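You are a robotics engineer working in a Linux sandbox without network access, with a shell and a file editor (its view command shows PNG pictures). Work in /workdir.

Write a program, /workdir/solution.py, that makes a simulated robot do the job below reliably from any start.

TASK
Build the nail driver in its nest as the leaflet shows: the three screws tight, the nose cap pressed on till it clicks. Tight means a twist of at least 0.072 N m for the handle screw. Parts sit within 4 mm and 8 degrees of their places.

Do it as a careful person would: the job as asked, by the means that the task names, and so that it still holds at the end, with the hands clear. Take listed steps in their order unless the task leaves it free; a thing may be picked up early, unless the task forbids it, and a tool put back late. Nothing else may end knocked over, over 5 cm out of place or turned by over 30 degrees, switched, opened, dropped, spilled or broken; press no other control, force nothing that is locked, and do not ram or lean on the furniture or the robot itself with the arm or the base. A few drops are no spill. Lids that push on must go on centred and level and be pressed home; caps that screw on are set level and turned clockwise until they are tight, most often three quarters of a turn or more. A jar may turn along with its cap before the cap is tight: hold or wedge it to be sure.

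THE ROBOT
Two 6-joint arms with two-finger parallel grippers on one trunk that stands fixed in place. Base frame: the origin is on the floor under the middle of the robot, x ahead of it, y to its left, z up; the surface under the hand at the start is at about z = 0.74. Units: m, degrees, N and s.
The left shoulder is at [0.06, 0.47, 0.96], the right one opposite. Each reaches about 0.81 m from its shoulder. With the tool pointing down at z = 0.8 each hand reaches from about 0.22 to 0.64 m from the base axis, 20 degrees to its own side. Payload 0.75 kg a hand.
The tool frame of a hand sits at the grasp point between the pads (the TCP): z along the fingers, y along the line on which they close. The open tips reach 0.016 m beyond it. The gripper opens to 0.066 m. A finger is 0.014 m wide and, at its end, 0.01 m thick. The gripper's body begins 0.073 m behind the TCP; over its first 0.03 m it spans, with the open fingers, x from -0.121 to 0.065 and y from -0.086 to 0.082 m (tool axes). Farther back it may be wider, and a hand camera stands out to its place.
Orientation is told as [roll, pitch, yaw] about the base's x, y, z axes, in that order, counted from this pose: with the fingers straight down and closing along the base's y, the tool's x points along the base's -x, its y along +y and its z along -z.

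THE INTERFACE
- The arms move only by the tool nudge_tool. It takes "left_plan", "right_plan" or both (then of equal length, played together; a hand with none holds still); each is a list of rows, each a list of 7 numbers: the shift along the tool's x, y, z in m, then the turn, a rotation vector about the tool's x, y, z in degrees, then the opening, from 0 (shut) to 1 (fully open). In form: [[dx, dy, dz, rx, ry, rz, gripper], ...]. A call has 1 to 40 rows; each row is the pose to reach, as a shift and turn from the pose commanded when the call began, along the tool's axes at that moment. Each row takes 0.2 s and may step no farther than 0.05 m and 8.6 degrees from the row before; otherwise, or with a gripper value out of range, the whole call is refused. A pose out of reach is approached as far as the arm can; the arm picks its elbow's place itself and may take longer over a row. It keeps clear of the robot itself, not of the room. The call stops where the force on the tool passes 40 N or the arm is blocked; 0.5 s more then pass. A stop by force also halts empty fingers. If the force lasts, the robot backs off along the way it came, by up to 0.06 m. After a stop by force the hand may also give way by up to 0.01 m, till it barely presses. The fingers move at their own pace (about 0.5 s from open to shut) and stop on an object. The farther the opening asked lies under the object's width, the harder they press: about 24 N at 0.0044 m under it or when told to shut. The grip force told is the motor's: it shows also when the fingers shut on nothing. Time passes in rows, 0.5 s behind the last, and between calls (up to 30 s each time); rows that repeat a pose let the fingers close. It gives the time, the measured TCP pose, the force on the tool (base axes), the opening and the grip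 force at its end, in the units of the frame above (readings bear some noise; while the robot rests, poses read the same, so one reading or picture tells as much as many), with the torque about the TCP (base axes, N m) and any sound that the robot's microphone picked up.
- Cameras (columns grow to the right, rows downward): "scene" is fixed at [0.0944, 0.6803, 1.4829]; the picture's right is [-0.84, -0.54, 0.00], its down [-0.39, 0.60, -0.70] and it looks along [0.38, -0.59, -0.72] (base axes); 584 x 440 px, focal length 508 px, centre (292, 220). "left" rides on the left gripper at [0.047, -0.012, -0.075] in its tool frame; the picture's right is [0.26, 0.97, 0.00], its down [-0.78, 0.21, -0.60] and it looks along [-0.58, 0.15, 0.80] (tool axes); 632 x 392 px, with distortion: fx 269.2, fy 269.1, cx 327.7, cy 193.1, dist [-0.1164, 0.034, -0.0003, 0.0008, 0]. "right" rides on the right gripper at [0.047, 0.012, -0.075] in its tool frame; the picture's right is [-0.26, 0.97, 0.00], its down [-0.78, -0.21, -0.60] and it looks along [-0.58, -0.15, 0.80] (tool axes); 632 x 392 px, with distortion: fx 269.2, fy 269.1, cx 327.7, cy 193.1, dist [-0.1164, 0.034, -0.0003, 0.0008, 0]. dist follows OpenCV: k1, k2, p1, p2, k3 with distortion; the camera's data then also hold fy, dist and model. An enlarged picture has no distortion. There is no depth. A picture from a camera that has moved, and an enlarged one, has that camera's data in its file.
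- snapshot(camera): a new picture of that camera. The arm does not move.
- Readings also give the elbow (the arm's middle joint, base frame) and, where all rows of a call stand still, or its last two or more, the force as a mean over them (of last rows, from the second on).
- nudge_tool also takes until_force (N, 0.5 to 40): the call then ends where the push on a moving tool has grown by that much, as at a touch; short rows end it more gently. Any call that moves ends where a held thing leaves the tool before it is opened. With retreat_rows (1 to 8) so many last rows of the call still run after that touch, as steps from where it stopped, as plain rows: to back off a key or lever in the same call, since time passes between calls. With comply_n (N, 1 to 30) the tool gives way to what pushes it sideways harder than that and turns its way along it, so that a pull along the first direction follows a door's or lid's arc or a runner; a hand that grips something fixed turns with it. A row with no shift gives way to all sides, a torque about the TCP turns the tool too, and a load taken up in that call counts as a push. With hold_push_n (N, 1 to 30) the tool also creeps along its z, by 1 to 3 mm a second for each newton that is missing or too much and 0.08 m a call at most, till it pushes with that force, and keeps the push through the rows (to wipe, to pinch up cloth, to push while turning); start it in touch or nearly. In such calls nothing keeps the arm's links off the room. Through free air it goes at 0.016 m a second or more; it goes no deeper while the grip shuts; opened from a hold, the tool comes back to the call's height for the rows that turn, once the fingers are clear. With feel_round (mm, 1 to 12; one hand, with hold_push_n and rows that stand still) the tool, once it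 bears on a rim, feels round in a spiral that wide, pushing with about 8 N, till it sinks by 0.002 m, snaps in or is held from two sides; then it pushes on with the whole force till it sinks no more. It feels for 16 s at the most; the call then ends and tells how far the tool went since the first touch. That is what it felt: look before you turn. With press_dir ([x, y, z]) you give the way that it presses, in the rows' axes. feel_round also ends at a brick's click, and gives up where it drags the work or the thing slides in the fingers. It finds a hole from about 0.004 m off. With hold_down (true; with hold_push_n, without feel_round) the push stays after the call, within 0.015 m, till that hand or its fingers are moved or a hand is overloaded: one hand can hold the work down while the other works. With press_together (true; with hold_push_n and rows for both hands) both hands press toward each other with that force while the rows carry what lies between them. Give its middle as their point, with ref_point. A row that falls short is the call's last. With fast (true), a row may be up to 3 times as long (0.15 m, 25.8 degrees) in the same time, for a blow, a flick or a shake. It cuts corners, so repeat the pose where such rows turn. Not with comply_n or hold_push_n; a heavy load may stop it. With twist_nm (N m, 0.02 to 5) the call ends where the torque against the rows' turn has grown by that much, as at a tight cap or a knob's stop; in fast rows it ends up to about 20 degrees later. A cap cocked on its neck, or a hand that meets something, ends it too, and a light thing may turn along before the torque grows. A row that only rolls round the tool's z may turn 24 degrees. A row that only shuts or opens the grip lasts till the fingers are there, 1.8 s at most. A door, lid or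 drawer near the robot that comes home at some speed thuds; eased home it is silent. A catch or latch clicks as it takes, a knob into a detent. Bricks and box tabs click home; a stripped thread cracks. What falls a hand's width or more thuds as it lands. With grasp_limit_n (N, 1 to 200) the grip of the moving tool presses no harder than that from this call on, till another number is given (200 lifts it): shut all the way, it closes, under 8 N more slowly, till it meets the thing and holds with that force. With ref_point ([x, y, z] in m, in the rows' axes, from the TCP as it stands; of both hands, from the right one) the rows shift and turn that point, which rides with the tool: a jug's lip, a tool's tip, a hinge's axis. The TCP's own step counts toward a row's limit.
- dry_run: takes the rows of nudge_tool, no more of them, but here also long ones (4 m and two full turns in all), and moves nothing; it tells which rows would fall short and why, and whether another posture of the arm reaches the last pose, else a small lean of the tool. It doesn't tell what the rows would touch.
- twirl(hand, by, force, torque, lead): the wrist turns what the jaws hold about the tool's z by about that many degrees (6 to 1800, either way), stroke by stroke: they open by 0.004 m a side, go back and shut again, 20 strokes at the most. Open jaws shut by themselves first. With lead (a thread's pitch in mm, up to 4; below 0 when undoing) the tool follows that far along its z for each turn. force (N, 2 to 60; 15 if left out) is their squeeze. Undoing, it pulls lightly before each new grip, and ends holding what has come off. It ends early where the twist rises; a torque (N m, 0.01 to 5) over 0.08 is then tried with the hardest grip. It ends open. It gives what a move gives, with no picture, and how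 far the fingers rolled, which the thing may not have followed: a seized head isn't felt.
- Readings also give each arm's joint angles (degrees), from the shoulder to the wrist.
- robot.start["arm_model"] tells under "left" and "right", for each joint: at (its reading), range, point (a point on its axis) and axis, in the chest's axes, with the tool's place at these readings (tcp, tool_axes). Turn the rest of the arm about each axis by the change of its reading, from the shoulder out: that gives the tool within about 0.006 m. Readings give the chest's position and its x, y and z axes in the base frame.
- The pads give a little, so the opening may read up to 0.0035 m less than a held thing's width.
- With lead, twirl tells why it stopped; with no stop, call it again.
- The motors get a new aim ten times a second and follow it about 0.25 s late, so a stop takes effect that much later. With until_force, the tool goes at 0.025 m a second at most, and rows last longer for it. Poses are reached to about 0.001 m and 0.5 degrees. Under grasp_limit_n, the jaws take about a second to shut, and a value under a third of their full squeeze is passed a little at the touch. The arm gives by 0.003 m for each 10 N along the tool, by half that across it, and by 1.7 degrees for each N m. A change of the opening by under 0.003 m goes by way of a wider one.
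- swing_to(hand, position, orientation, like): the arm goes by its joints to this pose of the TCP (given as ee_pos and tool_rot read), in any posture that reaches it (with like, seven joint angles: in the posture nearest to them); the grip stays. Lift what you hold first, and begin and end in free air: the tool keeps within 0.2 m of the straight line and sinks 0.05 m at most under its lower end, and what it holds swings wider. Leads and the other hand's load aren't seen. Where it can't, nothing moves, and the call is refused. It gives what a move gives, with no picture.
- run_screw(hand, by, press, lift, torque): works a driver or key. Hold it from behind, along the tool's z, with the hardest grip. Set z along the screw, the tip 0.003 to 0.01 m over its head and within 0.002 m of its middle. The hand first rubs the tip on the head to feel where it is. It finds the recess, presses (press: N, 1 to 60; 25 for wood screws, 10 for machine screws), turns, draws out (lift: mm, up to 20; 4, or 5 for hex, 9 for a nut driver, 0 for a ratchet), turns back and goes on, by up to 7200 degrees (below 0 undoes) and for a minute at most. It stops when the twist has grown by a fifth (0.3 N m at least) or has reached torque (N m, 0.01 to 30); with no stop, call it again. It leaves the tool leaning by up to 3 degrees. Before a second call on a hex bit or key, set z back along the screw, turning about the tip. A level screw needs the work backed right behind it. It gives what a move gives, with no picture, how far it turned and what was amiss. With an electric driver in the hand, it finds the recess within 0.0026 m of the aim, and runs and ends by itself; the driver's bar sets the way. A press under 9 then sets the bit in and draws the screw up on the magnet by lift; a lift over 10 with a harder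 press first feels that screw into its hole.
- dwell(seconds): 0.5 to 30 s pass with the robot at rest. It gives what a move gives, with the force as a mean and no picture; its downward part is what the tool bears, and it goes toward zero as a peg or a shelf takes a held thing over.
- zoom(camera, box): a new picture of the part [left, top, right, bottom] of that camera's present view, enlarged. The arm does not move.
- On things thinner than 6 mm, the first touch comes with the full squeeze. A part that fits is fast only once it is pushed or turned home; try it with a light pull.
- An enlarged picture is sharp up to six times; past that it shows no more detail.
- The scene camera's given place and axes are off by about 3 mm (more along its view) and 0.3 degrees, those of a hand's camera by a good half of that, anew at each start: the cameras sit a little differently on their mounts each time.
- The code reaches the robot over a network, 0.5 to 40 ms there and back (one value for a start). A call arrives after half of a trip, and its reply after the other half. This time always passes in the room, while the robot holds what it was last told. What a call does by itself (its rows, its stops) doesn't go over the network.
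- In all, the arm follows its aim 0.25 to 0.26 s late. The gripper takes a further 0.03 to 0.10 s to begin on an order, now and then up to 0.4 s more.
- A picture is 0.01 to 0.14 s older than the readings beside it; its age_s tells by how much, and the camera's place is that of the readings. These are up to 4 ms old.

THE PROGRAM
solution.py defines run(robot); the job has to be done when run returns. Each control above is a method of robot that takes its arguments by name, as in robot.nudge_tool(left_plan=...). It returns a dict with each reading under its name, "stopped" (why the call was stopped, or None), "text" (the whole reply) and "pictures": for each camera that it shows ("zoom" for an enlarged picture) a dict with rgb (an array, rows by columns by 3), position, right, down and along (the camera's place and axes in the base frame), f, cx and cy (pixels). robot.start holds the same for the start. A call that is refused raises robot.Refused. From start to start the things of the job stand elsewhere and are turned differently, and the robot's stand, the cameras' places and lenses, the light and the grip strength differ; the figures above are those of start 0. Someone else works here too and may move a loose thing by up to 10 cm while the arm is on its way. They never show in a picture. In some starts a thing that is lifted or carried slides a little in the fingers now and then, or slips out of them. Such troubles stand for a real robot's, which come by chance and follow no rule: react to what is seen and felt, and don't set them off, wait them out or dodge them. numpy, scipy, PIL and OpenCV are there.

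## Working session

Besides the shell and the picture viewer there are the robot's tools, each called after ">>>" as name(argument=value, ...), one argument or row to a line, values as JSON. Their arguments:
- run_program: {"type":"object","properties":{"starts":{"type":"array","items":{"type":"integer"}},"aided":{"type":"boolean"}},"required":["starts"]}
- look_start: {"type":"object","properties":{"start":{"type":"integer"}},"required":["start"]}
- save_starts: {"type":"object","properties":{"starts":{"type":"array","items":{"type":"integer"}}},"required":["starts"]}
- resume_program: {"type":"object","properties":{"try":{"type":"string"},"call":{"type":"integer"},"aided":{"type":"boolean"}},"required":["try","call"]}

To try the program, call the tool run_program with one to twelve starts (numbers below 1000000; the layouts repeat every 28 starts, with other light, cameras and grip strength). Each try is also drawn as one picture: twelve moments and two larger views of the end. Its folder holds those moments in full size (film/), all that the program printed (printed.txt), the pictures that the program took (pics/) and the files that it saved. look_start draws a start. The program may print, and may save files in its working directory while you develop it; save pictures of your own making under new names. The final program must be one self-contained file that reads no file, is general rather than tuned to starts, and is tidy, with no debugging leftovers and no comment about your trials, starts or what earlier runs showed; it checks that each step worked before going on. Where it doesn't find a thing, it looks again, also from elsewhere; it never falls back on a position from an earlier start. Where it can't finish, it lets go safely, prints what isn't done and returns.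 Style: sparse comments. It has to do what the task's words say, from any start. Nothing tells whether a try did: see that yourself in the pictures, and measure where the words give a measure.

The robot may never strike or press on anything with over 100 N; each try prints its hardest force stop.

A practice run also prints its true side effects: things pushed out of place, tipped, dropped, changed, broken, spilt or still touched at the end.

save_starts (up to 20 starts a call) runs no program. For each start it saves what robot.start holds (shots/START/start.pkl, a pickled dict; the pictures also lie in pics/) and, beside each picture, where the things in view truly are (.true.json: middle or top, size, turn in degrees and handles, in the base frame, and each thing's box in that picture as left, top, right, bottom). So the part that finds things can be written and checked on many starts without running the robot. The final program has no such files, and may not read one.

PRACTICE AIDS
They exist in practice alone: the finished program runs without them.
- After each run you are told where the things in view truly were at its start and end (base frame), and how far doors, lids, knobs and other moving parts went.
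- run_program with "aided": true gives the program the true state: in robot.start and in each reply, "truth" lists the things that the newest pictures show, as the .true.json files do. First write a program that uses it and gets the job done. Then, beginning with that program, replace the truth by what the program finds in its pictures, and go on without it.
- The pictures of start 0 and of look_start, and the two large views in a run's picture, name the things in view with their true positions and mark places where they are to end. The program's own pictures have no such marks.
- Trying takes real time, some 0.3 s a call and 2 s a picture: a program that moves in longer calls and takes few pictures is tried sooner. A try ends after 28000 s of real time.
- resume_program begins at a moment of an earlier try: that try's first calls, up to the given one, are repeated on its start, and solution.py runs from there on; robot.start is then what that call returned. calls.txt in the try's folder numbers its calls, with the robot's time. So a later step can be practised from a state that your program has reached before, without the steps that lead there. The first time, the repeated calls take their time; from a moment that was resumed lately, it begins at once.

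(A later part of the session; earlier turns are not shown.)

```bash
cd /workdir; cat src/d_arm.py; cat src/h_search.py
```

```text
# ---------------------------------------------------------------- arms

UPPER, FORE, HAND, STRETCH = np.array([0.06, 0, 0.3]), 0.3, 0.2, 0.598
LOWEST = np.array([-170, -100, 5, -170, 12, -170]) * DEG
HIGHEST = np.array([170, 69, 172, 170, 122, 170]) * DEG
GIVE = np.array([0.2, 0.4, 0.22, 1.4, 0.6, 3.3])  # degrees for each N m
NOTICED = np.array([0.05, 0.06, 0.1, 0.15, 0.12, 0.25]) * DEG
DOWN = np.diag([-1.0, 1, -1])
SPAN, TIP = 66.0, np.array([2.9, 0, 17.15])  # mm


def fingers(width):
    solids = []
    for s in (-1, 1):
        def cut(z, xs, ys):
            return [(x, s * (width / 2 + y), z) for x in xs for y in ys]
        solids += [Solid(cut(TIP[2], (-2.06, 7.93), (0.1, 1.94)) + cut(-20, (-15, 15.5), (3.6, 17.9)), DARK),
                   Solid(cut(-19, (-15, 15.5), (3, 17.9)) + cut(-38, (-22, 22), (4, 24))
                         + cut(-47, (-26, 29), (5, 24)) + cut(-73, (-26, 29), (5, 24)))]
    return Shape(solids)


PALM = Shape([block((-22, 22), (-86, 86), (-103, -72)), block((20, 66), (-24, 24), (-94, -69)),
              Solid([(x, y, z) for x, z in ((-106, -94), (-121, -118), (-80, -142), (-30, -135), (-30, -85))
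                     for y in (-26, 26)]),
              block((-34, 34), (-34, 34), (-235, -100))])
FINGER_POINTS = np.vstack([s.cloud(step * MM) for s, step in zip(fingers(0).solids, (2, 6, 2, 6))])
PALM_POINTS = PALM.cloud(12)
OPEN = fingers(SPAN)
HAND_POINTS = np.vstack([PALM.cloud(22), OPEN.cloud(15)])
FOREARM_POINTS = Shape([block((-30, 30), (-30, 30), (-200, 30))]).cloud(15)


class Lost(Failed):
    """A part is not where it was thought to be, or has left the fingers."""


class Blocked(Failed):
    """An arm cannot get to where it is wanted."""


class Arm:
    """One arm. Its joints sag and stick, so each command leads the wanted angles by a learned amount."""

    def __init__(self, robot, name):
        self.robot, self.name = robot, name
        self.side = s = 1 if name == 'right' else -1
        self.shoulder = np.array([0.06, -s * 0.47, 0.96])
        axes = np.array([[-s * .2562, .9666, 0], [-.7756, -s * .2058, -.5966], [-.5767, -s * .1527, .8025]])
        self.mount = frame(rot(rotvec(axes.T)), (0.0471, s * 0.0126, -0.075))
        self.offsets = np.zeros(6)
        self.learned = np.zeros((3, 6))
        self.opening, self.load, self.clicked = SPAN, 0.0, False
        self.held = self.hold = self.held_width = None
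        self.read(robot.start)
        self.aim, self.adrift = self.angles, True

    def read(self, reply):
        self.angles = np.delete(reply[self.name + '_joint angles'], 2) * DEG
        self.width = reply[self.name + '_grip_width'] / MM
        return reply

    @property
    def joints(self):
        return self.angles + self.offsets

    @property
    def pose(self):
        return self.forward(self.joints)

    def links(self, q):
        waist = rot(Z * self.side * q[0])
        fore = waist @ rot(Y * (q[1] + q[2]))
        return waist @ rot(Y * q[1]), fore, fore @ rot(Z * self.side * q[3]) @ rot(Y * q[4]) @ rot(Z * self.side * q[5])

    def forward(self, q):
        upper, fore, tool = self.links(q)
        return frame(tool, self.shoulder + upper @ UPPER + FORE * fore[:, 2] + HAND * tool[:, 2])

    def forearm(self, T):
        return frame(self.links(self.inverse(T))[1], T[:3, 3] - HAND * T[:3, 2])

    def body(self, T):
        """Points on the hand, the forearm and what is held."""
        return np.vstack([apply(T, HAND_POINTS), apply(self.forearm(T), FOREARM_POINTS)]
                         + ([apply(T @ self.hold, self.held.points)] if self.held else []))

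    def stretch(self, T):
        return norm(T[..., :3, 3] - HAND * T[..., :3, 2] - self.shoulder, axis=-1)

    def inverse(self, T):
        """The joint angles for a pose, or for the nearest one within reach."""
        wrist = T[:3, 3] - HAND * T[:3, 2] - self.shoulder
        upper, bend = norm(UPPER), np.arctan2(UPPER[0], UPPER[2])
        elbow = np.arccos((min(norm(wrist), STRETCH + 0.003) ** 2 - upper ** 2 - FORE ** 2) / (2 * upper * FORE))
        lift = np.arccos(unit(wrist)[2]) - np.arctan2(FORE * np.sin(elbow), upper + FORE * np.cos(elbow)) - bend
        waist = np.arctan2(wrist[1], wrist[0])
        M = (rot(Z * waist) @ rot(Y * (lift + elbow + bend))).T @ T[:3, :3]
        return np.array([self.side * waist, lift, elbow + bend, self.side * np.arctan2(M[1, 2], M[0, 2]),
                         np.arccos(np.clip(M[2, 2], -1, 1)), self.side * np.arctan2(M[2, 1], -M[2, 0])])

    def reaches(self, T, margin=0, beyond=0.0):
        wrist = T[:3, 3] - HAND * T[:3, 2]
        if not 0.25 < self.stretch(T) < STRETCH + beyond or (wrist[0] < 0.2 - 3 * beyond and abs(wrist[1]) < 0.35):
            return False
        q = self.inverse(T) - self.offsets
        return bool((np.minimum(q - LOWEST, HIGHEST - q) > margin * DEG * np.array([1, 0.2, 1, 1, 1, 1])).all())

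    def strain(self, T):
        """How awkward tool poses are; infinite out of reach."""
        stretch, lean = self.stretch(T), np.arccos(np.clip(-T[..., 2, 2], -1, 1)) / DEG
        cost = (lean / 35) ** 2 + (np.maximum(stretch - 0.555, 0) / 0.02) ** 2
        return np.where((stretch < STRETCH - 0.007) & (lean < 75), cost, np.inf)

    def lead(self, q, way, force=np.zeros(3)):
        """How far the command must lie beyond the joints to move them this way (0: to stay) against a force."""
        upper, fore, tool = self.links(q)
        axes = np.array([self.side * Z, upper[:, 1], upper[:, 1], self.side * fore[:, 2],
                         fore @ rot(Z * self.side * q[3]) @ Y, self.side * tool[:, 2]])
        levers = HAND * tool[:, 2] + np.outer([1, 1, 1, 0, 0, 0], FORE * fore[:, 2])
        levers[:2] += upper @ UPPER
        torque = np.sum(axes * np.cross(levers, force + self.load * Z), axis=1)
        out = np.sin(q[1] + 0.2) - 0.7
        sag = np.r_[0, -1.42 - 1.1 * out, -0.25, 0.5 * axes[3:] @ np.cross(tool[:, 2], Z)]
        friction = np.array([0.16, 1.2 + 0.6 * out, 0.5, 0.17, 0.3, 0.3])
        return (sag + way * friction + GIVE * torque) * DEG + self.learned[np.int32(way), np.arange(6)]

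    def settle(self):
        """Makes the commanded pose known again, without moving."""
        aim = self.angles + self.lead(self.joints, np.zeros(6))
        T = self.forward(aim)
        try:
            reply = self.read(self.robot.swing_to(
                hand=self.name, position=T[:3, 3].tolist(),
                orientation=Rotation.from_matrix(T[:3, :3] @ DOWN).as_euler('xyz', degrees=True).tolist()))
        except self.robot.Refused:
            log('REFUSED')
            return
        self.aim, self.adrift = (self.angles, True) if reply['stopped'] else (aim, False)

    def steps(self, a, b):
        """Joint angles from a to b, in steps that are short enough for rows."""
        d = untwist(inv(self.forward(a)) @ self.forward(b))
        n = int(max(norm(d[:3]) / 0.045, norm(d[3:]) / (7.8 * DEG))) + 1
        if n == 1:
            return [b]
        points = np.linspace(a, b, n + 1)
        return sum((self.steps(*pair) for pair in zip(points, points[1:])), [])

    def play(self, aims, **options):
        """Sends commanded joint angles."""
        start, steps = self.pose, sum((self.steps(*pair) for pair in zip([self.aim, *aims], aims)), [])
        for first in range(0, len(steps), 40):
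            back = inv(self.forward(self.aim))
            rows = [untwist(back @ self.forward(q)) for q in steps[first:first + 40]]
            plan = [[*d[:3], *d[3:] / DEG, self.opening / SPAN] for d in rows]
            reply = self.read(self.robot.nudge_tool(**{self.name + '_plan': plan}, **options))
            self.aim = steps[first:first + 40][-1]
            self.clicked |= 'snap' in reply['text'] or 'click' in reply['text']
            if reply['stopped'] or 'out of reach' in reply['text'] or 'would meet' in reply['text']:
                log('STOP', reply['stopped'], '%.3f' % self.stretch(self.pose), said(reply))
                self.aim, self.adrift = self.angles, True
                break
        if self.held and self.width < self.held_width - 3:
            part, self.held, self.load = self.held, None, 0.0
            part.trail = np.array([apply(T @ self.hold, part.shape.middle) for T in (start, self.pose)])
            raise Lost('the %s has left the fingers' % part.name)
        return reply

    def follow(self, path, free=True, force=None, seconds=0.4, bearing=np.zeros(3)):
        """Moves along a list of joint angles, ends with a push if asked, and rests with the joints unstrained."""
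        aims, way, anchor = [], np.zeros(6), self.joints
        for q in path:
            moved = abs(q - anchor) > NOTICED
            way = np.where(moved, np.sign(q - anchor), way)
            if not aims:
                aims.append(anchor + self.lead(anchor, way))
            anchor = np.where(moved, q, anchor)
            aims.append(q + self.lead(q, way, bearing))
        if force is not None:
            aims += [q + self.lead(q, way, force * t) for t in (0.25, 0.5, 0.75, 1)]
        aims += aims[-1:] * round(seconds / 0.2) + [q + self.lead(q, np.zeros(6))]
        reply = self.play(np.array(aims) - self.offsets)
        if free and self.adrift:
            self.settle()
        elif free:
            miss = np.clip(q - self.joints, -0.5 * DEG, 0.5 * DEG) * abs(way)
            self.learned[np.int32(way), np.arange(6)] += 0.25 * miss
            self.learned[0] = self.learned[1:].mean(axis=0)
        return reply

    def straight(self, goal, step=0.012, start=None):
        start = self.pose if start is None else start
        move, spin = goal[:3, 3] - start[:3, 3], rotvec(goal[:3, :3] @ start[:3, :3].T)
        n = int(max(norm(move) / step, norm(spin) / (5 * DEG))) + 1
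        return [self.inverse(frame(rot(spin * t) @ start[:3, :3], start[:3, 3] + move * t))
                for t in np.arange(1, n + 1) / n]

    def sweep(self, goal, start=None):
        """A path by the joints, with the hand's height changing evenly."""
        start = self.pose if start is None else start
        a, b = self.inverse(start), self.inverse(goal)
        n = int(max(norm(goal[:3, 3] - start[:3, 3]) / 0.03, abs(b - a).max() / (6 * DEG))) + 1
        path = []
        for t in np.arange(1, n + 1) / n:
            T = self.forward(a + (b - a) * t)
            T[2, 3] = max(T[2, 3], start[2, 3] + (goal[2, 3] - start[2, 3]) * t)
            path.append(self.inverse(T))
        return path

    def miss(self, goal):
        """How far, in mm, the fingertips or the held part's leading point are from where this pose puts them."""
        point = apply(self.hold, self.held.lead) if self.held else TIP * MM
        return (apply(goal, point) - apply(self.pose, point)) / MM

    def go(self, goal, within=np.inf, step=0.012):
        """Goes straight through free air to a pose, and corrects until it is `within` so many mm."""
        for _ in range(5):
            if not self.follow(self.straight(goal, step))['stopped'] and norm(self.miss(goal) * (1, 1, 0.6)) < within:
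                break

    def feel(self, goal, step=0.004):
        """Goes slowly toward a pose, as far as what it meets lets it."""
        self.follow(self.straight(goal, step), False)

    def rub(self, goal):
        """Circles wider and wider round a pose with a light push; tells whether what is held has slipped in."""
        height = self.pose[2, 3]
        for radius in (1.5, 2.3, 3.1, 3.9, 4.8):
            ring = np.vstack([circle(-MM * Z, radius * MM, Z, 10)] * 2)[:14]
            poses = [frame(p=p) @ goal @ turn(Z, np.sin(1.1 * k + 3 * radius)) for k, p in enumerate(ring)]
            self.follow([self.inverse(T) for T in poses], False, seconds=0.2, bearing=-1.5 * Z)
            log('rub', radius, (self.pose - goal)[:3, 3] / MM, '%.1f' % ((height - self.pose[2, 3]) / MM))
            if self.pose[2, 3] < height - 1.6 * MM:
                return True
        return False

    def push(self, goal, force, seconds):
        """Goes to a pose, presses on what the hand meets there, and eases off again."""
        return self.follow([self.inverse(goal)], False, force, seconds)

    def grip(self, opening, **options):
        self.opening = float(np.clip(opening, 0, SPAN))
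        return self.play([self.aim] * 3, **options)

    def take(self, part, hold):
        self.held, self.hold, self.held_width, self.load = part, hold, self.width, part.weight
        self.clicked = False

    def let_go(self, gap):
        self.held, self.load = None, 0.0
        self.grip(self.held_width + 2 + gap)

    def picture(self, box):
        return self.robot.zoom(camera=self.name, box=[int(v) for v in box])['pictures']['zoom']


SURE = 0.6


class Searcher(Bench):
    """Looks round the table."""

    def shoot(self, arm, point, distance, choice=400, points=None, margin=20):
        """Goes to look at a point and takes a shot; None if the arm cannot get a view of it."""
        pose = self.vantage(arm, np.asarray(point), distance, choice)
        if pose is None:
            return None
        self.travel(arm, pose, SPAN)
        return self.shot(arm, points, margin)

    def nearer(self, point):
        return min(self.arms, key=lambda a: norm(a.shoulder - point) - 0.04 * (a is self.active))

    def overview(self, jog=0.0):
        spots = [(x + jog, y + jog, TABLE) for k, y in enumerate(np.arange(0.36, -0.5, -0.16))
                 for x in (0.32, 0.48, 0.64)[::(-1) ** k]] + [(0.52, -0.45 + jog, 0.85), (0.45, -0.3 + jog, 0.85)]
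        shots = [self.shoot(self.left if y > -0.03 else self.right, (x, y, z), 0.39) for x, y, z in spots]
        return [shot for shot in shots if shot]

    def first_look(self):
        """Calibrates the cameras and the arms, and finds everything."""
        for arm in self.arms:
            arm.settle()
        self.park(self.right)
        driver = self.driver
        for jog in (0, 0.05, -0.05):
            self.shots += self.overview(jog)
            for arm in self.arms:
                self.find_fingers(arm, self.shots)
            survey = Survey(self, self.shots)
            if self.nest.pose is None:
                self.edge = survey.table_edge()
                self.nest.pose = survey.find_nest()
            if self.nest.pose is None:
                continue
            for k in survey.best_views(NEST, self.nest.pose, 12):
                self.sight_nest(self.shots[k])
            survey = Survey(self, self.shots)
            self.leaflet.pose, driver.pose = survey.find_leaflet(), survey.find_driver()
            if self.leaflet.pose is not None and driver.pose is not None:
                break
        if self.nest.pose is None or driver.pose is None:
            raise Failed('the nest or the screwdriver was not found')
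        if self.leaflet.pose is None:  # keep clear of the room behind the nest
            self.leaflet.pose = flat(self.nest.middle[0] + 0.25, self.nest.middle[1], TABLE, 0)
        self.rack.pose, self.floor = driver.pose, TABLE + 0.09
        for arm in (self.right, self.left):
            self.tune(arm)
        self.take_stock(self.shots)
        self.floor = TABLE + 0.04

    def tune(self, arm):
        """Finishes an arm's calibration with near views of the nest."""
        for distance in np.linspace(0.28, 0.19, 6):
            shot = self.shoot(arm, self.nest.middle, distance, 12, apply(self.nest.pose, NEST.corners), 15)
            if shot:
                self.shots.append(shot)
                self.sight_nest(shot)

    def take_stock(self, shots):
        """Finds all that is missing in these shots."""
        if self.driver.pose is None and not self.held(self.driver):
            self.driver.pose = Survey(self, shots).find_driver()
            self.rack.pose = self.rack.pose if self.driver.pose is None else self.driver.pose
        if self.board.pose is None and any(p.cradled for p in self.parts):
            self.board.pose = Survey(self, shots).find_board()
        for part in self.missing():
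            if part.cradled:
                part.pose = None if self.board.pose is None else self.board.pose @ part.cradle
            elif part in self.halves:
                part.pose = Survey(self, shots).find_part(part)
        if self.stand.pose is None:
            self.stand.pose = Survey(self, shots).find_stand()
        small = [p for p in self.missing() if not p.cradled and p not in (*self.halves, self.driver)]
        for name in dict.fromkeys(p.name for p in small):
            alike, tried, doubtful = [p for p in small if p.name == name], [], [(0.5, None)]
            centre = alike[0].shape.middle
            for poses in Survey(self, shots).candidates(alike[0], 7)[:10]:
                middle = apply(poses[0], centre)
                if alike and all(norm(point - middle) > 0.02 for point in tried):
                    score, pose = self.inspect(alike[0], middle)
                    tried.append(middle if score < 0.5 else apply(pose, centre))
                    if score > SURE:
                        alike.pop(0).pose = pose
                    elif name != 'screw':
                        doubtful.append((score, pose))
            if alike:
                alike[0].pose = max(doubtful, key=lambda found: found[0])[1]

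    def held(self, part):
        return any(arm.held is part for arm in self.arms)

    def missing(self):
        return [p for p in self.parts if p.pose is None and not p.fitted and not self.held(p)]

    def lying(self, survey, part, point):
        """The poses round a point in which a part may lie, clear of what else is there."""
        terrain = self.terrain(part)
        others = [p.middle for p in self.parts if p is not part and p.pose is not None and p.name == part.name]
        others = cKDTree(np.vstack([apply(self.nest.pose, level(PINS + BOLTS, 0) * MM), *others])[:, :2])

        def free(P):
            buried = terrain.at(terrain.exact, P) - P[:, 2] > max(2, part.size / 20) * MM
            return buried.mean() < 0.03 and others.query(P[:, :2])[0].min() > 4 * MM

        return [T for T in survey.scan(part, point, max(14 + part.size / 6, part.size / 2)) if free(apply(T, part.points))]

    def inspect(self, part, point, again=True):
        """Looks closely for a small part round a point; gives how well it shows, and where."""
        arm, size = self.nearer(point), part.size
        shots = [self.shoot(arm, point, max(0.2, 2.2 * size * MM), choice, point[None], 30 + 0.6 * size) for choice in (200, 8, 8)]
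        survey = Survey(self, [shot for shot in shots if shot])
        poses = self.lying(survey, part, point) if survey.views else []
        found = survey.best(part.shape, [[T] for T in poses], 3)
        if part.cradle is not None and self.board.pose is not None and survey.views:
            cradle = self.board.pose @ part.cradle
            if norm((apply(cradle, part.shape.middle) - point)[:2]) < 0.02 + size / 3 * MM:
                score, pose = survey.examine(part.shape, [cradle], 8)
                found = max(found, (score + 0.12, pose), key=lambda fit: fit[0])
        for v in survey.views if found[1] is not None else (): show(v, part, found[1], found[0])
        log('inspect', part.name, point / MM, len(poses), '%.2f' % found[0], found[1] is not None and (apply(found[1], part.shape.middle) / MM, found[1][2, :3].round(1)))
        if again and 0.47 < found[0] <= SURE:
            return max(found, self.inspect(part, apply(found[1], part.shape.middle), False), key=lambda fit: fit[0])
        return found

    def find(self, part, trail):
        """Looks for a part round the places where it last was, then all over the table."""
        log('FIND', part.name, (trail / MM).ravel())
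        part.cradled, part.sought = part.cradled and not part.sought, True
        if not part.cradled and part not in (*self.halves, self.driver):
            part.pose = None
            score, pose = self.inspect(part, np.r_[trail[0, :2], TABLE + 0.015])
            if score > SURE:
                part.pose = pose
                return
        near = trail.mean(axis=0)
        for jog in (None, 0.04, -0.04):
            for thing in [self.board] + [p for p in self.parts if p.cradled] if part.cradled else [part]:
                thing.pose = None
            if jog is None:
                spots = [(near[0] + x, near[1] + y, TABLE) for x, y in ((0, 0), (.07, 0), (0, .08), (-.07, 0), (0, -.08))]
                shots = [shot for shot in (self.shoot(self.nearer(near), spot, 0.34) for spot in spots) if shot]
            else:
                shots = self.overview(jog)
            if shots:
                self.take_stock(shots)
            if part.pose is not None:
                return
        raise Failed('the %s was not found' % part.name)
```

```bash
cd /workdir; cat src/e_parts.py; cat /tmp/p3.py
```

```text
# ---------------------------------------------------------------- the things
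# The nest's frame: x from the handle's rear to its nose, z up from the plate, the grip toward -y.

HALF = 17
HOLES = [(9.3, -6), (132.1, -28), (25.3, -93.8)]
PEGS = [(9.3, 10), (117, -28)]
PINS = [(-5.4, 0), (30, 25.4), (120, 25.4), (155.4, 14.5), (155.4, -14.5), (85, -25.4), (3.6, -86), (46.4, -86)]
BOLTS = [(85, -105.5), (186.4, -105.5), (186.4, -51.5)]
POCKETS = [(41.1, 61.8), (66, 74.7), (79, 105.7), (109.8, 132.1), (136.3, 143)]
NEST = Shape([block((-17, 202.7), (-121.9, 36.1), (-1.2, -0.9), GREY), block((186.5, 199), (-15.5, 15.5), (0, 13))]
             + [lathe([(0, 4.8), (7, 4.8), (11.3, 2.9)], DARK, Z, (x, y, 0)) for x, y in PINS]
             + [lathe([(0, 7), (4, 7)], None, Z, (x, y, 0)) for x, y in BOLTS], surfaces=1)
BOARD = Shape([block((-120, 120), (-56, 56), (0, 8), ANY)]
              + [block((x - 5, x + 5), (14, 41), (8, 18)) for x in (-100, -24)]
              + [block((x - a, x + a), (y - b, y + b), (8, 10.4)) for x, y, a, b in (
                  (-83, -32, 22, 10), (-4, -32, 18, 10), (51, -32, 7, 11), (96, -32, 6, 8), (87, 27.5, 17, 11))], surfaces=1)
SOCKETS = [(-48, 0), (-8, 0), (32, 0)]
STAND = Shape([block((-74.7, 74.7), (-24, 24), (0, 21), ANY)], [Rim(circle((*at, 21.5), 3), look=DARK) for at in SOCKETS])
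RACK = Shape([block((-38, 38), (-34.5, 126.5), (-6, 60), ANY),
              lathe([(86, 12), (169, 15), (175, 14), (183, 10)], GOLD, Z, (0, 90, 0))])
LEAFLET = Shape([Solid([(x, y, z) for x, z in ((-1, 0), (154, 280), (200, 0)) for y in (-210, 210)])],
                [Rim([(45, 210, 85), (0, 210, 5), (0, -210, 5), (45, -210, 85)], (-.87, 0, .5), GREY, False)])


def shell(height, bevels):
    return [slab(xs, ys, (0, height), radii, bevels, RED) for xs, ys, radii in (
        ((0, 149.7), (-19.9, 19.9), (5.5, 4.5, 4.5, 5.5)), ((9, 41), (-104.7, 0), (7.3, 7.3, 0, 0)),
        ((109.7, 140.7), (-36.8, 0), (6.2, 6.2, 0, 0)))]


def pegged_half():
    sides = [[(18.2, 0), (18.2, 11.2), (32.9, 11.2), (32.9, 9.2), (41.1, 9.2)]]
    sides += [[(a, 9.2), (a, 16.8), (b, 16.8), (b, 9.2)] for a, b in POCKETS]
    lines = [np.array(line)[::-s] * (1, s) for line in sides for s in (1, -1)]
    slot = np.array([(41, 10.4), (37.9, 10.4), (37.9, 16.8), (29.1, 16.8), (29.1, 4.8), (12, 4.8)])
    lines.append(np.vstack([slot, slot[::-1] * (1, -1)]) + (0, -39.9))
    lines.append([(12.2, -83.6), (37.9, -83.6), (37.9, -59.9), (12.2, -59.9), (12.2, -83.6)])
    rims = [Rim(level(line, HALF), look=DARK, closed=False) for line in lines]
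    rims += [Rim(circle((*at, HALF), 2.7), look=DARK) for at in HOLES]
    pegs = [lathe([(HALF, 2.4), (HALF + 5, 2)], None, Z, (*at, 0)) for at in PEGS]
    return Shape(shell(HALF, (3, 0)) + pegs, rims)


CLOSED = Shape(shell(2 * HALF, (3, 3)), [Rim(circle((*at, 2 * HALF), 3.1), look=DARK) for at in HOLES])
HEAD = Shape([lathe([(0, 4.4), (2.6, 4.4), (4, 3.5)], METAL, Z)], [Rim(circle((0, 0, 4), 2.9))])
RESTING, RECESS = 4.6, 2.0


def rod(look, *steps):
    """A turned part from (start, end, radius) steps."""
    return Shape([lathe([(a, r - 0.7), (a + 0.7, r), (b - 0.7, r), (b, r - 0.7)], look) for a, b, r in steps])


# A grasp's skew is how the part turns as the fingers shut on it.
STRAIGHT = np.eye(4)
Grasp = namedtuple('Grasp', 'pose width cost skew', defaults=[STRAIGHT])


def pinches(at, across, width, depth, cost=0.0, leans=range(-45, 46, 5)):
    """Grasps round a point, with the fingers' lowest corner `depth` mm below it."""
    grasps = []
    for y, lean in itertools.product((across, -across), leans):
        R = rot(y * lean * DEG) @ np.c_[np.cross(Z, y), y, -Z]
        slope = -R[2, 0]
        along = np.clip(7 * slope, -3.5, 3.5)
        p = at - R @ (TIP + along * X) - Z * (depth - slope * (5 * np.sign(slope) - along))
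        grasps.append(Grasp(frame(R, p * MM), width, cost))
    return grasps


class Thing:
    """Something on the table; its pose is None while unknown."""

    def __init__(self, name, shape):
        self.name, self.shape, self.pose = name, shape, None
        self.relief = None, []

    @property
    def middle(self):
        return apply(self.pose, self.shape.middle)


class Part(Thing):
    """A loose part. It belongs at `home`, gets there by `route` (mm along the nest and up) and may fall `drop` mm.

    It looks alike when turned about `axis`, if it has one.
    """

    def __init__(self, name, shape, home, grasps, route, drop=1.0, axis=None, weight=0.0, cradle=None):
        super().__init__(name, shape)
        self.home, self.grasps, self.route, self.drop = shift(*home), grasps, route, drop
        self.axis, self.weight, self.cradle, self.spares = axis, weight, cradle, list(grasps)
        self.spins = self.plays = np.array([np.eye(4)] if axis is None else [turn(axis, a) for a in range(0, 360, 5)])
        self.points, self.lead, self.size = shape.cloud(6), shape.middle, np.ptp(shape.corners) / MM
        self.fitted, self.cradled, self.sought, self.trail = False, cradle is not None, False, None
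        self.look = next((s.look for s in shape.solids if s.look), DARK)
        self.rests, self.room, self.sway, self.tight = [(np.eye(4), range(0, 360, 12))], (-3.5, 3.5), 4, False
        self.slack = 3.7 if axis is None else 4.2


def make_parts():
    def half(name, shape, z):
        grasps = pinches((58, 0, HALF), Y, 40, 10) + pinches((70, 0, HALF), Y, 40, 10, 0.1)
        grasps += pinches((98, 0, HALF), Y, 40, 10, 0.6) + pinches((25, -66, HALF), X, 32, 10, 1.5)
        grasps += pinches((125, -8.5, HALF), Y, 57, 10, 3) + pinches((25, -98, HALF), X, 32, 10, 3)
        part = Part(name, shape, (0, 0, z), grasps, [(0, 16), (0, 0)], weight=0.7)
        for a in (-24, -12, 12, 24):
            skew = shift(64) @ turn(Z, a) @ shift(-64)
            part.spares += [g._replace(skew=skew) for g in pinches((64, 0, HALF), Y, 40, 10, 1 + abs(a) / 24)]
        return part

    def round_part(name, shape, home, width, holds, route, drop, cradle, weight=0.0):
        grasps = sum((pinches((x, 0, 0), Y, width, depth, cost) for x, depth, cost in holds), [])
        return Part(name, shape, (*home, HALF), grasps, route, drop, X, weight, shift(*cradle))

    drilled = Shape(shell(HALF, (0, 3)), [Rim(circle((*at, HALF), 3.1), look=DARK) for at in HOLES])
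    buffer = Shape([lathe([(-7, 9.8), (-5.8, 11), (5.8, 11), (7, 9.8)], METAL)])
    tee = [(11.1, 9.6), (-5.7, 9.6), (-5.7, 15.5), (-11.8, 15.5)]
    button = Shape([slab((-12, -5.5), (-15.7, 15.7), (-7, 7), [0.8] * 4, (0.5, 0.5), BLACK),
                    slab((-8, 11.3), (-9.8, 9.8), (-7, 7), [0.8] * 4, (0.5, 0.5), BLACK)],
                   [Rim([(x, s * y, s * 7) for x, y in tee + [(x, -y) for x, y in tee[::-1]]], s * Z, BLACK) for s in (1, -1)])
    screw = Shape([lathe([(-24.9, 1.7), (-24.1, 2.3), (0, 2.3)], CHROME, Z), Solid(HEAD.corners / MM, CHROME)], HEAD.rims)
    cap = Shape([lathe([(-17, 10.7), (-16.7, 11), (15.7, 11), (17, 9.7)], CHROME)],
                [Rim(circle((x, 0, 0), r, X), s * X, CHROME) for x, r, s in ((-17, 8.5, -1), (-8.2, 11, -1), (-9.2, 11, 1), (17, 4.5, 1))])
    cross = np.vstack([apply(turn(Z, a), [(5.1, -1.2, 220), (5.1, 1.2, 220), (1.2, 1.2, 220)]) for a in (0, 90, 180, 270)])
    pads = [Rim([(s * 20.7, s * y, z) for y, z in ((-12.9, 126), (12.9, 126), (12.9, 190), (-12.9, 190))], s * X, PAD)
            for s in (1, -1)]
    driver = Shape([slab((-20.7, 20.7), (-20.7, 20.7), (112.3, 220), [6.4] * 4, (5.6, 5.6), GREEN),
                    block((-3.6, 3.6), (-30.5, -10), (98.5, 105.5), RED), block((-3.6, 3.6), (10, 21), (98.5, 105.5)),
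                    lathe([(86, 7), (94, 14.2), (112.3, 14.2)], DARK, Z), lathe([(0, 1), (7, 3), (86, 3.4)], None, Z)],
                   [Rim(cross, look=LIGHT), *pads])
    screw_grasps = pinches((0, 0, 1), Y, 9, 4, 0, range(-45, 1, 5))
    lying = [Grasp(turn(Y, -90) @ g.pose, 9, 1.0) for g in pinches((0, 0, 0), Y, 9, 3, 0, range(-20, 41, 5))]
    screw_grasps += [g for g in lying if g.pose[2, 0] < 0 and g.pose[2, 2] < -0.49]
    parts = [
        half('pegged half', pegged_half(), 0),
        round_part('tube', rod(METAL, (-67.5, 24, 8.5), (-55.7, -50.1, 12.9), (0, 67.5, 6.8)), (192.5, 0), 17,
               [(-18, 5, 0), (-12, 5, 0.1), (0, 5, 0.5), (14, 5, 1)], [(0, 14), (0, 0)], 2, (-37.5, 27.5, 22), 1.3),
        round_part('buffer', buffer, (25.5, 0), 22, [(0, 2, 0)], [(2, 13), (2, 7), (-1, 7), (-0.5, 2)], 6.5, (51, -32, 19)),
        round_part('ram', rod(GOLD, (-26.5, 17.4, 8.75), (0, 26.5, 3.8)), (97, 0), 17.5,
               [(-6, 3, 0), (-11, 3, 0.6), (-1, 3, 0.6)], [(-3.5, 12), (-3.5, 0)], 6, (-78, -32, 17), 0.9),
        round_part('ram spring', Coil(36.4, 7.8, 1, 7), (51.3, 0), 18,
               [(-2, 3, 0), (-8, 3, 0.5), (4, 3, 0.5)], [(0, 21), (0, 0)], 6, (-4, -32, 17)),
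        round_part('button spring', Coil(16, 3.95, 0.55, 6), (20.8, -39.9), 9, [(0, 1, 0)], [(2, 10), (2, 3.5)], 5, (96, -32, 12.5)),
        Part('button', button, (42.8, -39.9, HALF),
             pinches((5, 0, 7), Y, 20, 6) + pinches((3, 0, 7), Y, 20, 5, 0.2) + pinches((-9, 0, 7), Y, 32, 5, 0.6),
             [(7, 15), (7, 9), (-0.7, 9), (-0.7, 0)], 2),
        half('drilled half', drilled, HALF),
        *[Part('screw', screw, (*at, 2 * HALF), screw_grasps, [(0, 28), (0, 21.5), (0, 11)], 12, Z) for at in HOLES],
        round_part('cap', cap, (254, 0), 22, [(4, 4, 0), (0, 4, 0.3)], [(31, 0), (16, 0)], 0, (87, 27.5, 19)),
        Part('driver', driver, (0, 0, 0), pinches((0, 0, 142), Y, 41, 4, 0, (60, 65, 70)), [(0, 0)], weight=2.5),
    ]
    cap = parts[-2]
    cap.lead, cap.slack, cap.sway, cap.room, cap.look = -17 * MM * X, 3, 1.2, (-3, 19), METAL
    for part in parts[2], parts[4], parts[5]:
        part.plays = np.concatenate([part.spins, turn(Z, 180) @ part.spins])
    for part, length in (parts[2], 14), (parts[3], 53), (cap, 34):
        part.spares += pinches((0, 0, 0), X, length, 3, 1, [0])
    cap.spares += pinches((0, 0, 0), Y, 22, 2, 0.8)
    parts[1].rests = [(turn(Y, 2.5), range(0, 360, 5))]
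    parts[2].rests += [(turn(Y, 90), [0])]
    cap.rests += [(turn(Y, a), [0]) for a in (90, -90)]
    parts[7].route = [(0, 16), (0, 7), (0, 0)]
    parts[3].room, parts[4].room, parts[5].room = (-9, 13), (-4, 13), (-3.5, 7)
    parts[6].spares += pinches((-0.3, 0, 7), X, 23.3, 8, 0.3)
    parts[-1].plays, parts[-1].lead = parts[-3].spins, np.zeros(3)
    for part in parts:
        if part.name == 'screw':
            part.lead, part.slack, part.spares = -25 * MM * Z, 3, screw_grasps + lying
            part.rests = [(np.eye(4), [0]), (turn(Y, 85.5), range(0, 360, 20))]
    return parts
import re,glob,numpy as np
np.set_printoptions(precision=1,suppress=True)
V=lambda s:np.array([float(x) for x in s.split()])
allm=[]
for d in sorted(glob.glob('/workdir/runs/04[1235]_*')):
    try: L=open(d+'/log.txt').read().split('\n')
    except: continue
    first=[];pk=None;pops=0;pecks=[];later=[];lp=0
    for l in L:
        m=re.search(r' peck \[(.*?)\] \[(.*?)\] B\[(.*?)\] z(-?\d+) sz(-?\d+)',l)
        if m: pk=V(m[1]),V(m[2]),V(m[3]);pecks.append(pk[0][:2]+pk[1]);n=0;inn=max(abs(pk[2]))<=1;continue
        m=re.search(r' press (\d+) \[(.*?)\] \[(.*?)\] B\[(.*?)\] z(-?\d+) sz(-?\d+)',l)
        if m and pk and inn:
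            n+=1;out=max(abs(V(m[4])))>2
            if n==1: first.append(V(m[3]));pops+=out
            elif out: lp+=1
            else: later.append(V(m[3]))
            if out: inn=False
    if first: print(d[-13:].replace('start',''),'n',len(first),'pop',pops,lp,'first',np.median(first,0),'later',np.median(later,0)[:2] if later else '','peck',np.median(pecks,0),len(pecks))
```

```bash
cd /workdir; python /tmp/p3.py | tail -32; grep -E " (peck|press|rise|aim|slid|tip) " runs/045_start1033/log.txt | cut -c1-190 | head -70
```

```text
/041_176 n 1 pop 0 0 first [-0.7 -0.7  2. ] later [-0.9 -0.9] peck [-0.8 -0.9] 2
/041_178 n 3 pop 0 0 first [ 0.2 -0.4  2. ] later [-0.1 -0.6] peck [ 0.5 -1.2] 3
/041_179 n 3 pop 0 0 first [-0.5 -0.7  1.7] later [-0.2 -0.5] peck [-0.5 -1.6] 6
/041_187 n 3 pop 0 0 first [-0.8 -0.2  1.8] later [-0.5 -0.4] peck [ 0.1 -1.1] 4
/041_194 n 3 pop 0 1 first [-0.8 -0.5  1. ] later [-0.2 -0.6] peck [-0.1 -0.6] 6
/042_196 n 3 pop 0 0 first [-0.4 -0.5  1.5] later [-0.4 -0.1] peck [-0.6 -0.9] 4
/042_197 n 5 pop 3 0 first [-1.3  0.2  3.7] later [-0.5 -0.3] peck [-1.8 -1.4] 8
/042_200 n 4 pop 0 0 first [-0.3 -0.6  2. ] later [ 0.1 -0.6] peck [ 0.1 -1.2] 6
/042_204 n 6 pop 0 2 first [-0.8 -1.   1.4] later [ 0.2 -0.2] peck [-0.9 -0.7] 6
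/042_205 n 3 pop 0 0 first [-0.2 -0.3  1.6] later [-0.2  0.2] peck [-0.7 -0. ] 3
/042_208 n 3 pop 0 0 first [ 0.  -0.8  1.9] later [ 0.1 -0.5] peck [-0.9 -0.9] 4
/042_212 n 2 pop 0 0 first [ 0.2 -1.1  1.3] later [-0.  -0.3] peck [-0.4 -0.9] 3
/043_226 n 3 pop 0 0 first [-1.1 -1.3  2. ] later [-0.4  0.1] peck [-2.9 -1.2] 6
/043_229 n 3 pop 0 0 first [-0.9 -0.5  1.9] later [-0.3 -0.6] peck [-0.3 -0.8] 3
/043_238 n 3 pop 0 0 first [-0.1 -1.   1.5] later [-0.2 -0.6] peck [-1.5 -1.5] 5
/043_239 n 3 pop 0 0 first [ 0.1 -0.8  1.3] later [-0.2 -0.3] peck [-0.4 -1.6] 5
/043_241 n 3 pop 0 0 first [-0.2 -0.7  1.8] later [ 0.1 -0.6] peck [-1.  -2.7] 6
/043_242 n 3 pop 0 0 first [ 0.1 -0.5  2.1] later [ 0.2 -0.5] peck [-0.3 -0.9] 4
/043_245 n 3 pop 0 1 first [-0.8 -0.2  2.2] later [-0.3 -0.1] peck [ 0.2 -0.1] 3
/043_246 n 3 pop 0 0 first [-0.5  0.5  1.2] later [ 0.  -0.4] peck [-0.2 -1.6] 7
/043_247 n 3 pop 0 0 first [ 0.4 -0.6  2.1] later [ 0.4 -0.4] peck [-0.5 -1.9] 3
/043_251 n 3 pop 0 0 first [-0.  -0.5  2. ] later [-0.2 -0.5] peck [-0.6 -0.7] 4
045_1011 n 4 pop 0 0 first [-0.8 -0.2  1.9] later [-0.2 -0.4] peck [ 0.2 -1.1] 4
045_1014 n 3 pop 0 0 first [-0.2 -0.3  1.4] later [-0.5  0.5] peck [0.1 0.1] 3
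045_1018 n 5 pop 0 0 first [-0.7  0.2  2.1] later [-1.   0.8] peck [-0.5 -0.6] 11
045_1019 n 3 pop 0 0 first [0.3 0.3 1.5] later [ 0.2 -0.6] peck [-0.7 -0.9] 5
045_1021 n 3 pop 0 0 first [-0.5 -0.3  1.9] later [ 0.2 -0.6] peck [-0.5 -1.2] 3
045_1027 n 3 pop 0 0 first [-0.1 -0.2  1.6] later [-0.3  0.2] peck [-0.8 -0.9] 8
045_1028 n 3 pop 0 0 first [0.4 0.  2.2] later [ 0.6 -0.6] peck [-0.5 -1.3] 3
045_1033 n 11 pop 9 1 first [-2.6  1.4  3. ] later [-0.5 -0.1] peck [-2.4 -1.1] 19
585 1433s rise 0.75 [-0.05  0.21  4.21] T[0, 0, 4] t0 y157.0
585 1434s rise 0.85 [-0.46  0.08  7.99] T[0, 0, 4] t0 y157.0
639 1547s rise 0.88 [-0.21 -0.43  4.16] T[-1, -1, 4] t0 y103.0
639 1547s rise 0.75 [ 0.41 -0.02  5.76] T[-1, -1, 4] t0 y103.0
667 1624s rise 0.63 [0.27 0.35 4.74] T[0, 0, 4] t0 y-172.0
667 1625s rise 0.87 [-0.38  0.47  4.78] T[0, 0, 4] t0 y-172.0
678 1648s slid -0.7
696 1680s aim None [ 0.5   0.02 13.72] B[0. 0.] z12 sz4 ax[0.01, 0.01] turn -0 yaw 157
698 1689s peck [-5.25 -2.02 -1.7 ] [0. 0.] B[7. 3.] z7 sz4 ax[-0.01, 0.0] turn -0 yaw 156
706 1704s aim None [-0.34 -0.51 13.15] B[ 0. -1.] z12 sz4 ax[0.01, 0.0] turn -0 yaw 156
708 1711s peck [-0.03  1.03 -1.79] [-2.5  -1.21] B[ 0. -1.] z8 sz4 ax[-0.01, 0.01] turn -107 yaw 68
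710 1727s press 7 [-0.66 -1.  ] [-2.65 -1.32  3.41] B[3. 4.] z5 sz4 ax[-0.02, -0.02] turn -484 yaw 58 ([], [2.0, 4.4, -9.4]) [0.44, -0.66, -0.34]
712 1738s press 9 [-0.28  1.6 ] [2.58 1.84 6.05] B[-5. -2.] z3 sz2 ax[0.02, 0.0] turn -1429 yaw -165 ([], [1.3, 2.4, -3.6]) [-0.02, 0.19, -0.12]
714 1755s press 11 [ 2.16 -1.38] [ 3.43 -1.1   9.94] B[-6.  3.] z0 sz-0 ax[0.01, -0.02] turn -2350 yaw 142 ([], [-4.4, -0.6, -7.1]) [-0.01, -0.2, -0.3]
716 1766s press 12 [-6.07  2.95] [-8.66  2.84  9.93] B[7. 1.] z0 sz-0 ax[-0.01, -0.04] turn -3540 yaw 141 ([], [-0.6, -1.6, -6.8]) [0.11, -0.45, -0.11]
718 1774s press 12 [ 2.01 -0.  ] [3.91 0.49 9.51] B[-6.  4.] z0 sz-0 ax[0.02, -0.03] turn -3977 yaw 141 ([], [-6.7, -4.5, -5.0]) [0.12, 0.24, -0.04]
720 1783s press 12 [-3.52  1.66] [-6.89  1.3  10.12] B[6. 3.] z0 sz-0 ax[-0.02, -0.04] turn -4605 yaw 141 ([], [2.8, -1.7, -7.3]) [0.33, -0.34, 0.2]
722 1791s press 12 [0.34 0.83] [-0.25  1.68  9.95] B[-2. -7.] z0 sz-0 ax[0.0, 0.03] turn -5195 yaw 142 ([], [-6.7, -7.5, 0.0]) [-0.59, 0.02, -0.09]
724 1794s tip [ 5.12 -1.67  0.46] [0.85] [ 1.34 -0.12 -1.05  0.33 -0.66  0.29]
726 1800s rise 0.91 [1.31 0.4  7.57] T[-1, 0, -1] t0 y142.0
735 1814s aim None [ 0.31  0.83 14.07] B[0. 0.] z13 sz-0 ax[0.0, 0.0] turn -5195 yaw 142
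737 1818s peck [0.25 0.45 2.67] [-2.5  -0.59] B[-1. -1.] z3 sz-0 ax[0.0, 0.0] turn -5195 yaw 142
739 1829s press 7 [-3.83  1.64] [-6.75  1.9   3.04] B[ 7. -2.] z0 sz-0 ax[-0.02, 0.0] turn -5786 yaw 141 ([], [4.3, 0.6, -8.7]) [0.16, -0.49, 0.14]
741 1842s press 9 [1.94 0.3 ] [ 5.06 -0.24  2.76] B[-5. -5.] z0 sz-0 ax[0.02, 0.03] turn -6308 yaw 141 ([], [-4.2, -3.2, -4.1]) [-0.07, 0.24, -0.17]
743 1854s press 11 [ 3.06 -2.05] [ 3.01 -1.66  2.41] B[-5. -4.] z0 sz-0 ax[0.01, 0.04] turn -7834 yaw 142 ([], [5.7, 2.7, -4.3]) [0.05, 0.26, 0.36]
745 1864s press 12 [ 3.16 -2.07] [ 5.22 -2.38  3.36] B[-8. -5.] z0 sz-0 ax[0.02, 0.04] turn -9035 yaw 142 ([], [-0.8, -0.4, -5.2]) [0.43, 0.28, 0.31]
747 1874s press 12 [ 0.81 -1.  ] [ 2.23 -1.4   3.28] B[-6. -5.] z0 sz-0 ax[0.02, 0.04] turn -10410 yaw 142 ([], [-5.0, -2.1, -5.6]) [0.05, 0.02, -0.14]
749 1883s press 12 [ 0.77 -1.1 ] [ 2.85 -1.47  3.46] B[-5. -5.] z0 sz-0 ax[0.02, 0.04] turn -11210 yaw 142 ([], [-1.6, 0.4, -5.7]) [0.1, 0.12, 0.13]
751 1891s press 12 [-0.19  1.49] [0.98 0.53 3.03] B[-5. -8.] z0 sz-0 ax[0.02, 0.04] turn -11859 yaw 142 ([], [-4.5, -0.1, -3.8]) [-0.01, -0.05, -0.25]
753 1894s tip [ 8.23 -4.28  1.24] [0.89] [-0.26 -0.03 -0.07  0.24 -2.74  0.74]
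755 1899s rise 0.75 [ 0.21  0.31 -0.46] T[0, 1, -1] t0 y142.0
780 1932s aim None [-1.37 -0.17  8.16] B[-2.  0.] z8 sz-0 ax[0.01, 0.01] turn -11972 yaw 142
782 1936s peck [-0.26 -0.4  -0.32] [-2.35 -0.32] B[0. 0.] z2 sz-0 ax[-0.01, 0.0] turn -11972 yaw 142
784 1945s press 12 [-3.58  1.33] [-5.96  1.09  2.34] B[8. 2.] z0 sz-0 ax[-0.03, -0.02] turn -12875 yaw 142 ([], [1.2, 0.1, -6.1]) [-0.1, -0.44, -0.26]
786 1952s press 12 [3.88 0.05] [5.76 0.21 1.98] B[-4. -5.] z0 sz-0 ax[0.0, 0.03] turn -14103 yaw 143 ([], [-4.6, -3.1, -2.8]) [0.09, 0.27, 0.14]
788 1958s press 12 [ 4.43 -3.45] [ 6.95 -4.24  2.65] B[-7. -2.] z0 sz-0 ax[0.01, 0.04] turn -14802 yaw 143 ([], [4.1, 4.0, -5.4]) [0.32, 0.51, 0.35]
790 1964s press 12 [ 2.52 -2.32] [ 4.87 -1.97  2.67] B[-6. -3.] z0 sz-0 ax[0.02, 0.03] turn -15954 yaw 143 ([], [1.9, 4.5, -4.6]) [0.05, 0.31, 0.3]
792 1967s tip [ 3.02 -5.79 -0.7 ] [0.91] [ 0.1  -0.09 -0.19  0.31 -1.81  0.22]
794 1971s rise 0.77 [ 0.32  0.6  -0.72] T[0, 1, -1] t0 y143.0
812 1993s aim None [ 0.76 -0.6   8.24] B[ 0. -1.] z8 sz-0 ax[0.01, 0.0] turn -15954 yaw 143
814 1998s peck [ 0.36 -1.7  -0.5 ] [-2.5  -0.56] B[0. 0.] z2 sz-0 ax[0.0, 0.0] turn -15954 yaw 143
816 2007s press 12 [-3.11  1.73] [-2.12  1.96  2.36] B[ 3. -6.] z0 sz-0 ax[-0.01, 0.02] turn -17120 yaw 143 ([], [-4.4, -6.4, -5.0]) [-0.69, -0.01, -0.23]
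818 2017s press 12 [ 3.13 -3.27] [ 4.79 -3.95  2.12] B[-4. -8.] z0 sz-0 ax[0.0, 0.08] turn -18348 yaw 143 ([], [-2.1, -1.2, -4.8]) [0.24, 0.17, 0.19]
820 2021s press 12 [1.53 3.88] [ 4.01  7.05 17.83] B[ -3. -19.] z-15 sz-0 ax[0.01, 0.1] turn -18383 yaw 143 ([], [-1.0, -0.3, -13.0]) [-0.37, -0.23, -0.14]
822 2025s rise 0.81 [1.02 0.5  5.1 ] T[0, 0, -1] t0 y143.0
842 2052s aim None [ 1.33  0.41 14.02] B[1. 0.] z14 sz-0 ax[0.0, 0.0] turn -18383 yaw 143
844 2055s peck [2.38 2.05 2.41] [-2.29 -1.58] B[-1. -2.] z4 sz-0 ax[0.01, 0.0] turn -18383 yaw 143
846 2059s rise 0.70 [0.11 0.19 2.28] T[0, 0, -1] t0 y143.0
865 2084s aim None [-0.83  2.41 10.63] B[-1.  2.] z10 sz-0 ax[0.01, 0.01] turn -18383 yaw 143
867 2089s peck [-3.04 -1.58  0.12] [-0.86 -0.36] B[3. 4.] z4 sz-0 ax[-0.01, 0.0] turn -18383 yaw 143
869 2094s rise 0.70 [-0.24  0.15  0.77] T[0, 0, -1] t0 y143.0
877 2105s aim None [ 0.91 -0.77  7.35] B[ 1. -1.] z7 sz-0 ax[0.0, 0.01] turn -18383 yaw 143
879 2109s peck [-0.09  0.13 -1.15] [-2.5  -1.31] B[0. 0.] z3 sz-0 ax[0.0, 0.0] turn -18403 yaw 143
881 2119s press 12 [-3.03  1.16] [-4.7   1.43  3.09] B[ 6. -2.] z0 sz-0 ax[-0.01, 0.0] turn -19414 yaw 143 ([], [1.9, 1.0, -8.6]) [-0.14, -0.28, -0.12]
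883 2129s press 12 [ 4.07 -1.94] [ 5.54 -2.93  3.72] B[-5. -5.] z0 sz-0 ax[0.0, 0.04] turn -20592 yaw 143 ([], [8.8, 7.9, -7.1]) [0.1, 0.25, 0.32]
885 2137s press 12 [ 2.57 -2.38] [ 4.2  -2.65  3.33] B[-5. -5.] z0 sz-0 ax[0.01, 0.05] turn -21302 yaw 143 ([], [6.5, 4.5, -5.2]) [0.05, 0.26, 0.22]
887 2144s press 12 [ 2.69 -1.84] [ 5.51 -2.82  3.23] B[-6. -5.] z0 sz-0 ax[0.02, 0.04] turn -21905 yaw 143 ([], [-6.3, -4.8, -2.4]) [-0.05, 0.35, 0.42]
889 2148s tip [ 5.87 -4.96 -0.13] [0.93] [-0.19 -0.02 -0.1   0.03 -3.05  0.07]
891 2152s rise 0.68 [1.11 0.41 7.68] T[0, 1, -1] t0 y143.0
905 2170s aim None [-1.34  1.84 16.98] B[-2.  1.] z17 sz-0 ax[0.01, 0.0] turn -21970 yaw 143
907 2173s peck [0.52 0.63 0.28] [-2.5  -1.23] B[-3.  0.] z9 sz-0 ax[0.0, 0.0] turn -21970 yaw 143
909 2182s press 7 [-0.02 -0.22] [-0.88  0.68  7.72] B[ 0. -1.] z2 sz-0 ax[0.0, 0.01] turn -21988 yaw 143 ([], [3.2, 2.1, -10.8]) [0.27, -0.22, 0.11]
911 2196s press 9 [-3.76  1.94] [-6.61  1.45  9.03] B[ 7. -1.] z0 sz-0 ax[-0.02, 0.0] turn -22638 yaw 143 ([], [5.3, 2.0, -10.2]) [0.46, -0.23, 0.13]
913 2207s press 11 [ 4.   -1.85] [ 5.46 -1.71  9.68] B[-6. -4.] z0 sz-0 ax[0.01, 0.04] turn -23526 yaw 143 ([], [2.5, 2.4, -4.8]) [0.11, 0.28, 0.33]
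915 2215s press 12 [ 3.42 -1.44] [ 5.49 -1.92 10.05] B[-7. -3.] z0 sz-0 ax[0.01, 0.04] turn -24737 yaw 144 ([], [-7.8, -5.1, -2.3]) [0.11, 0.35, 0.37]
917 2223s press 12 [ 1.58 -2.77] [ 1.42 -3.37  9.85] B[-5.  3.] z0 sz-0 ax[0.01, 0.0] turn -26056 yaw 144 ([], [-3.7, 2.1, -3.6]) [0.12, 0.05, 0.03]
919 2229s press 12 [-3.57  3.06] [-5.32  2.95 10.98] B[5. 5.] z0 sz-0 ax[-0.02, -0.06] turn -26579 yaw 143 ([], [5.8, 0.6, -8.7]) [0.23, -0.19, 0.34]
921 2236s press 12 [-3.49  2.21] [-3.97  1.96 11.1 ] B[5. 6.] z0 sz-0 ax[-0.01, -0.06] turn -27156 yaw 143 ([], [8.4, 5.1, -6.3]) [-0.25, -0.03, -0.35]
923 2239s tip [-6.86  4.96  0.52] [0.93] [ 1.61 -0.1  -0.62  0.25  3.23 -0.67]
925 2243s rise 0.72 [-0.15  0.11  0.39] T[0, 0, -1] t0 y143.0
```

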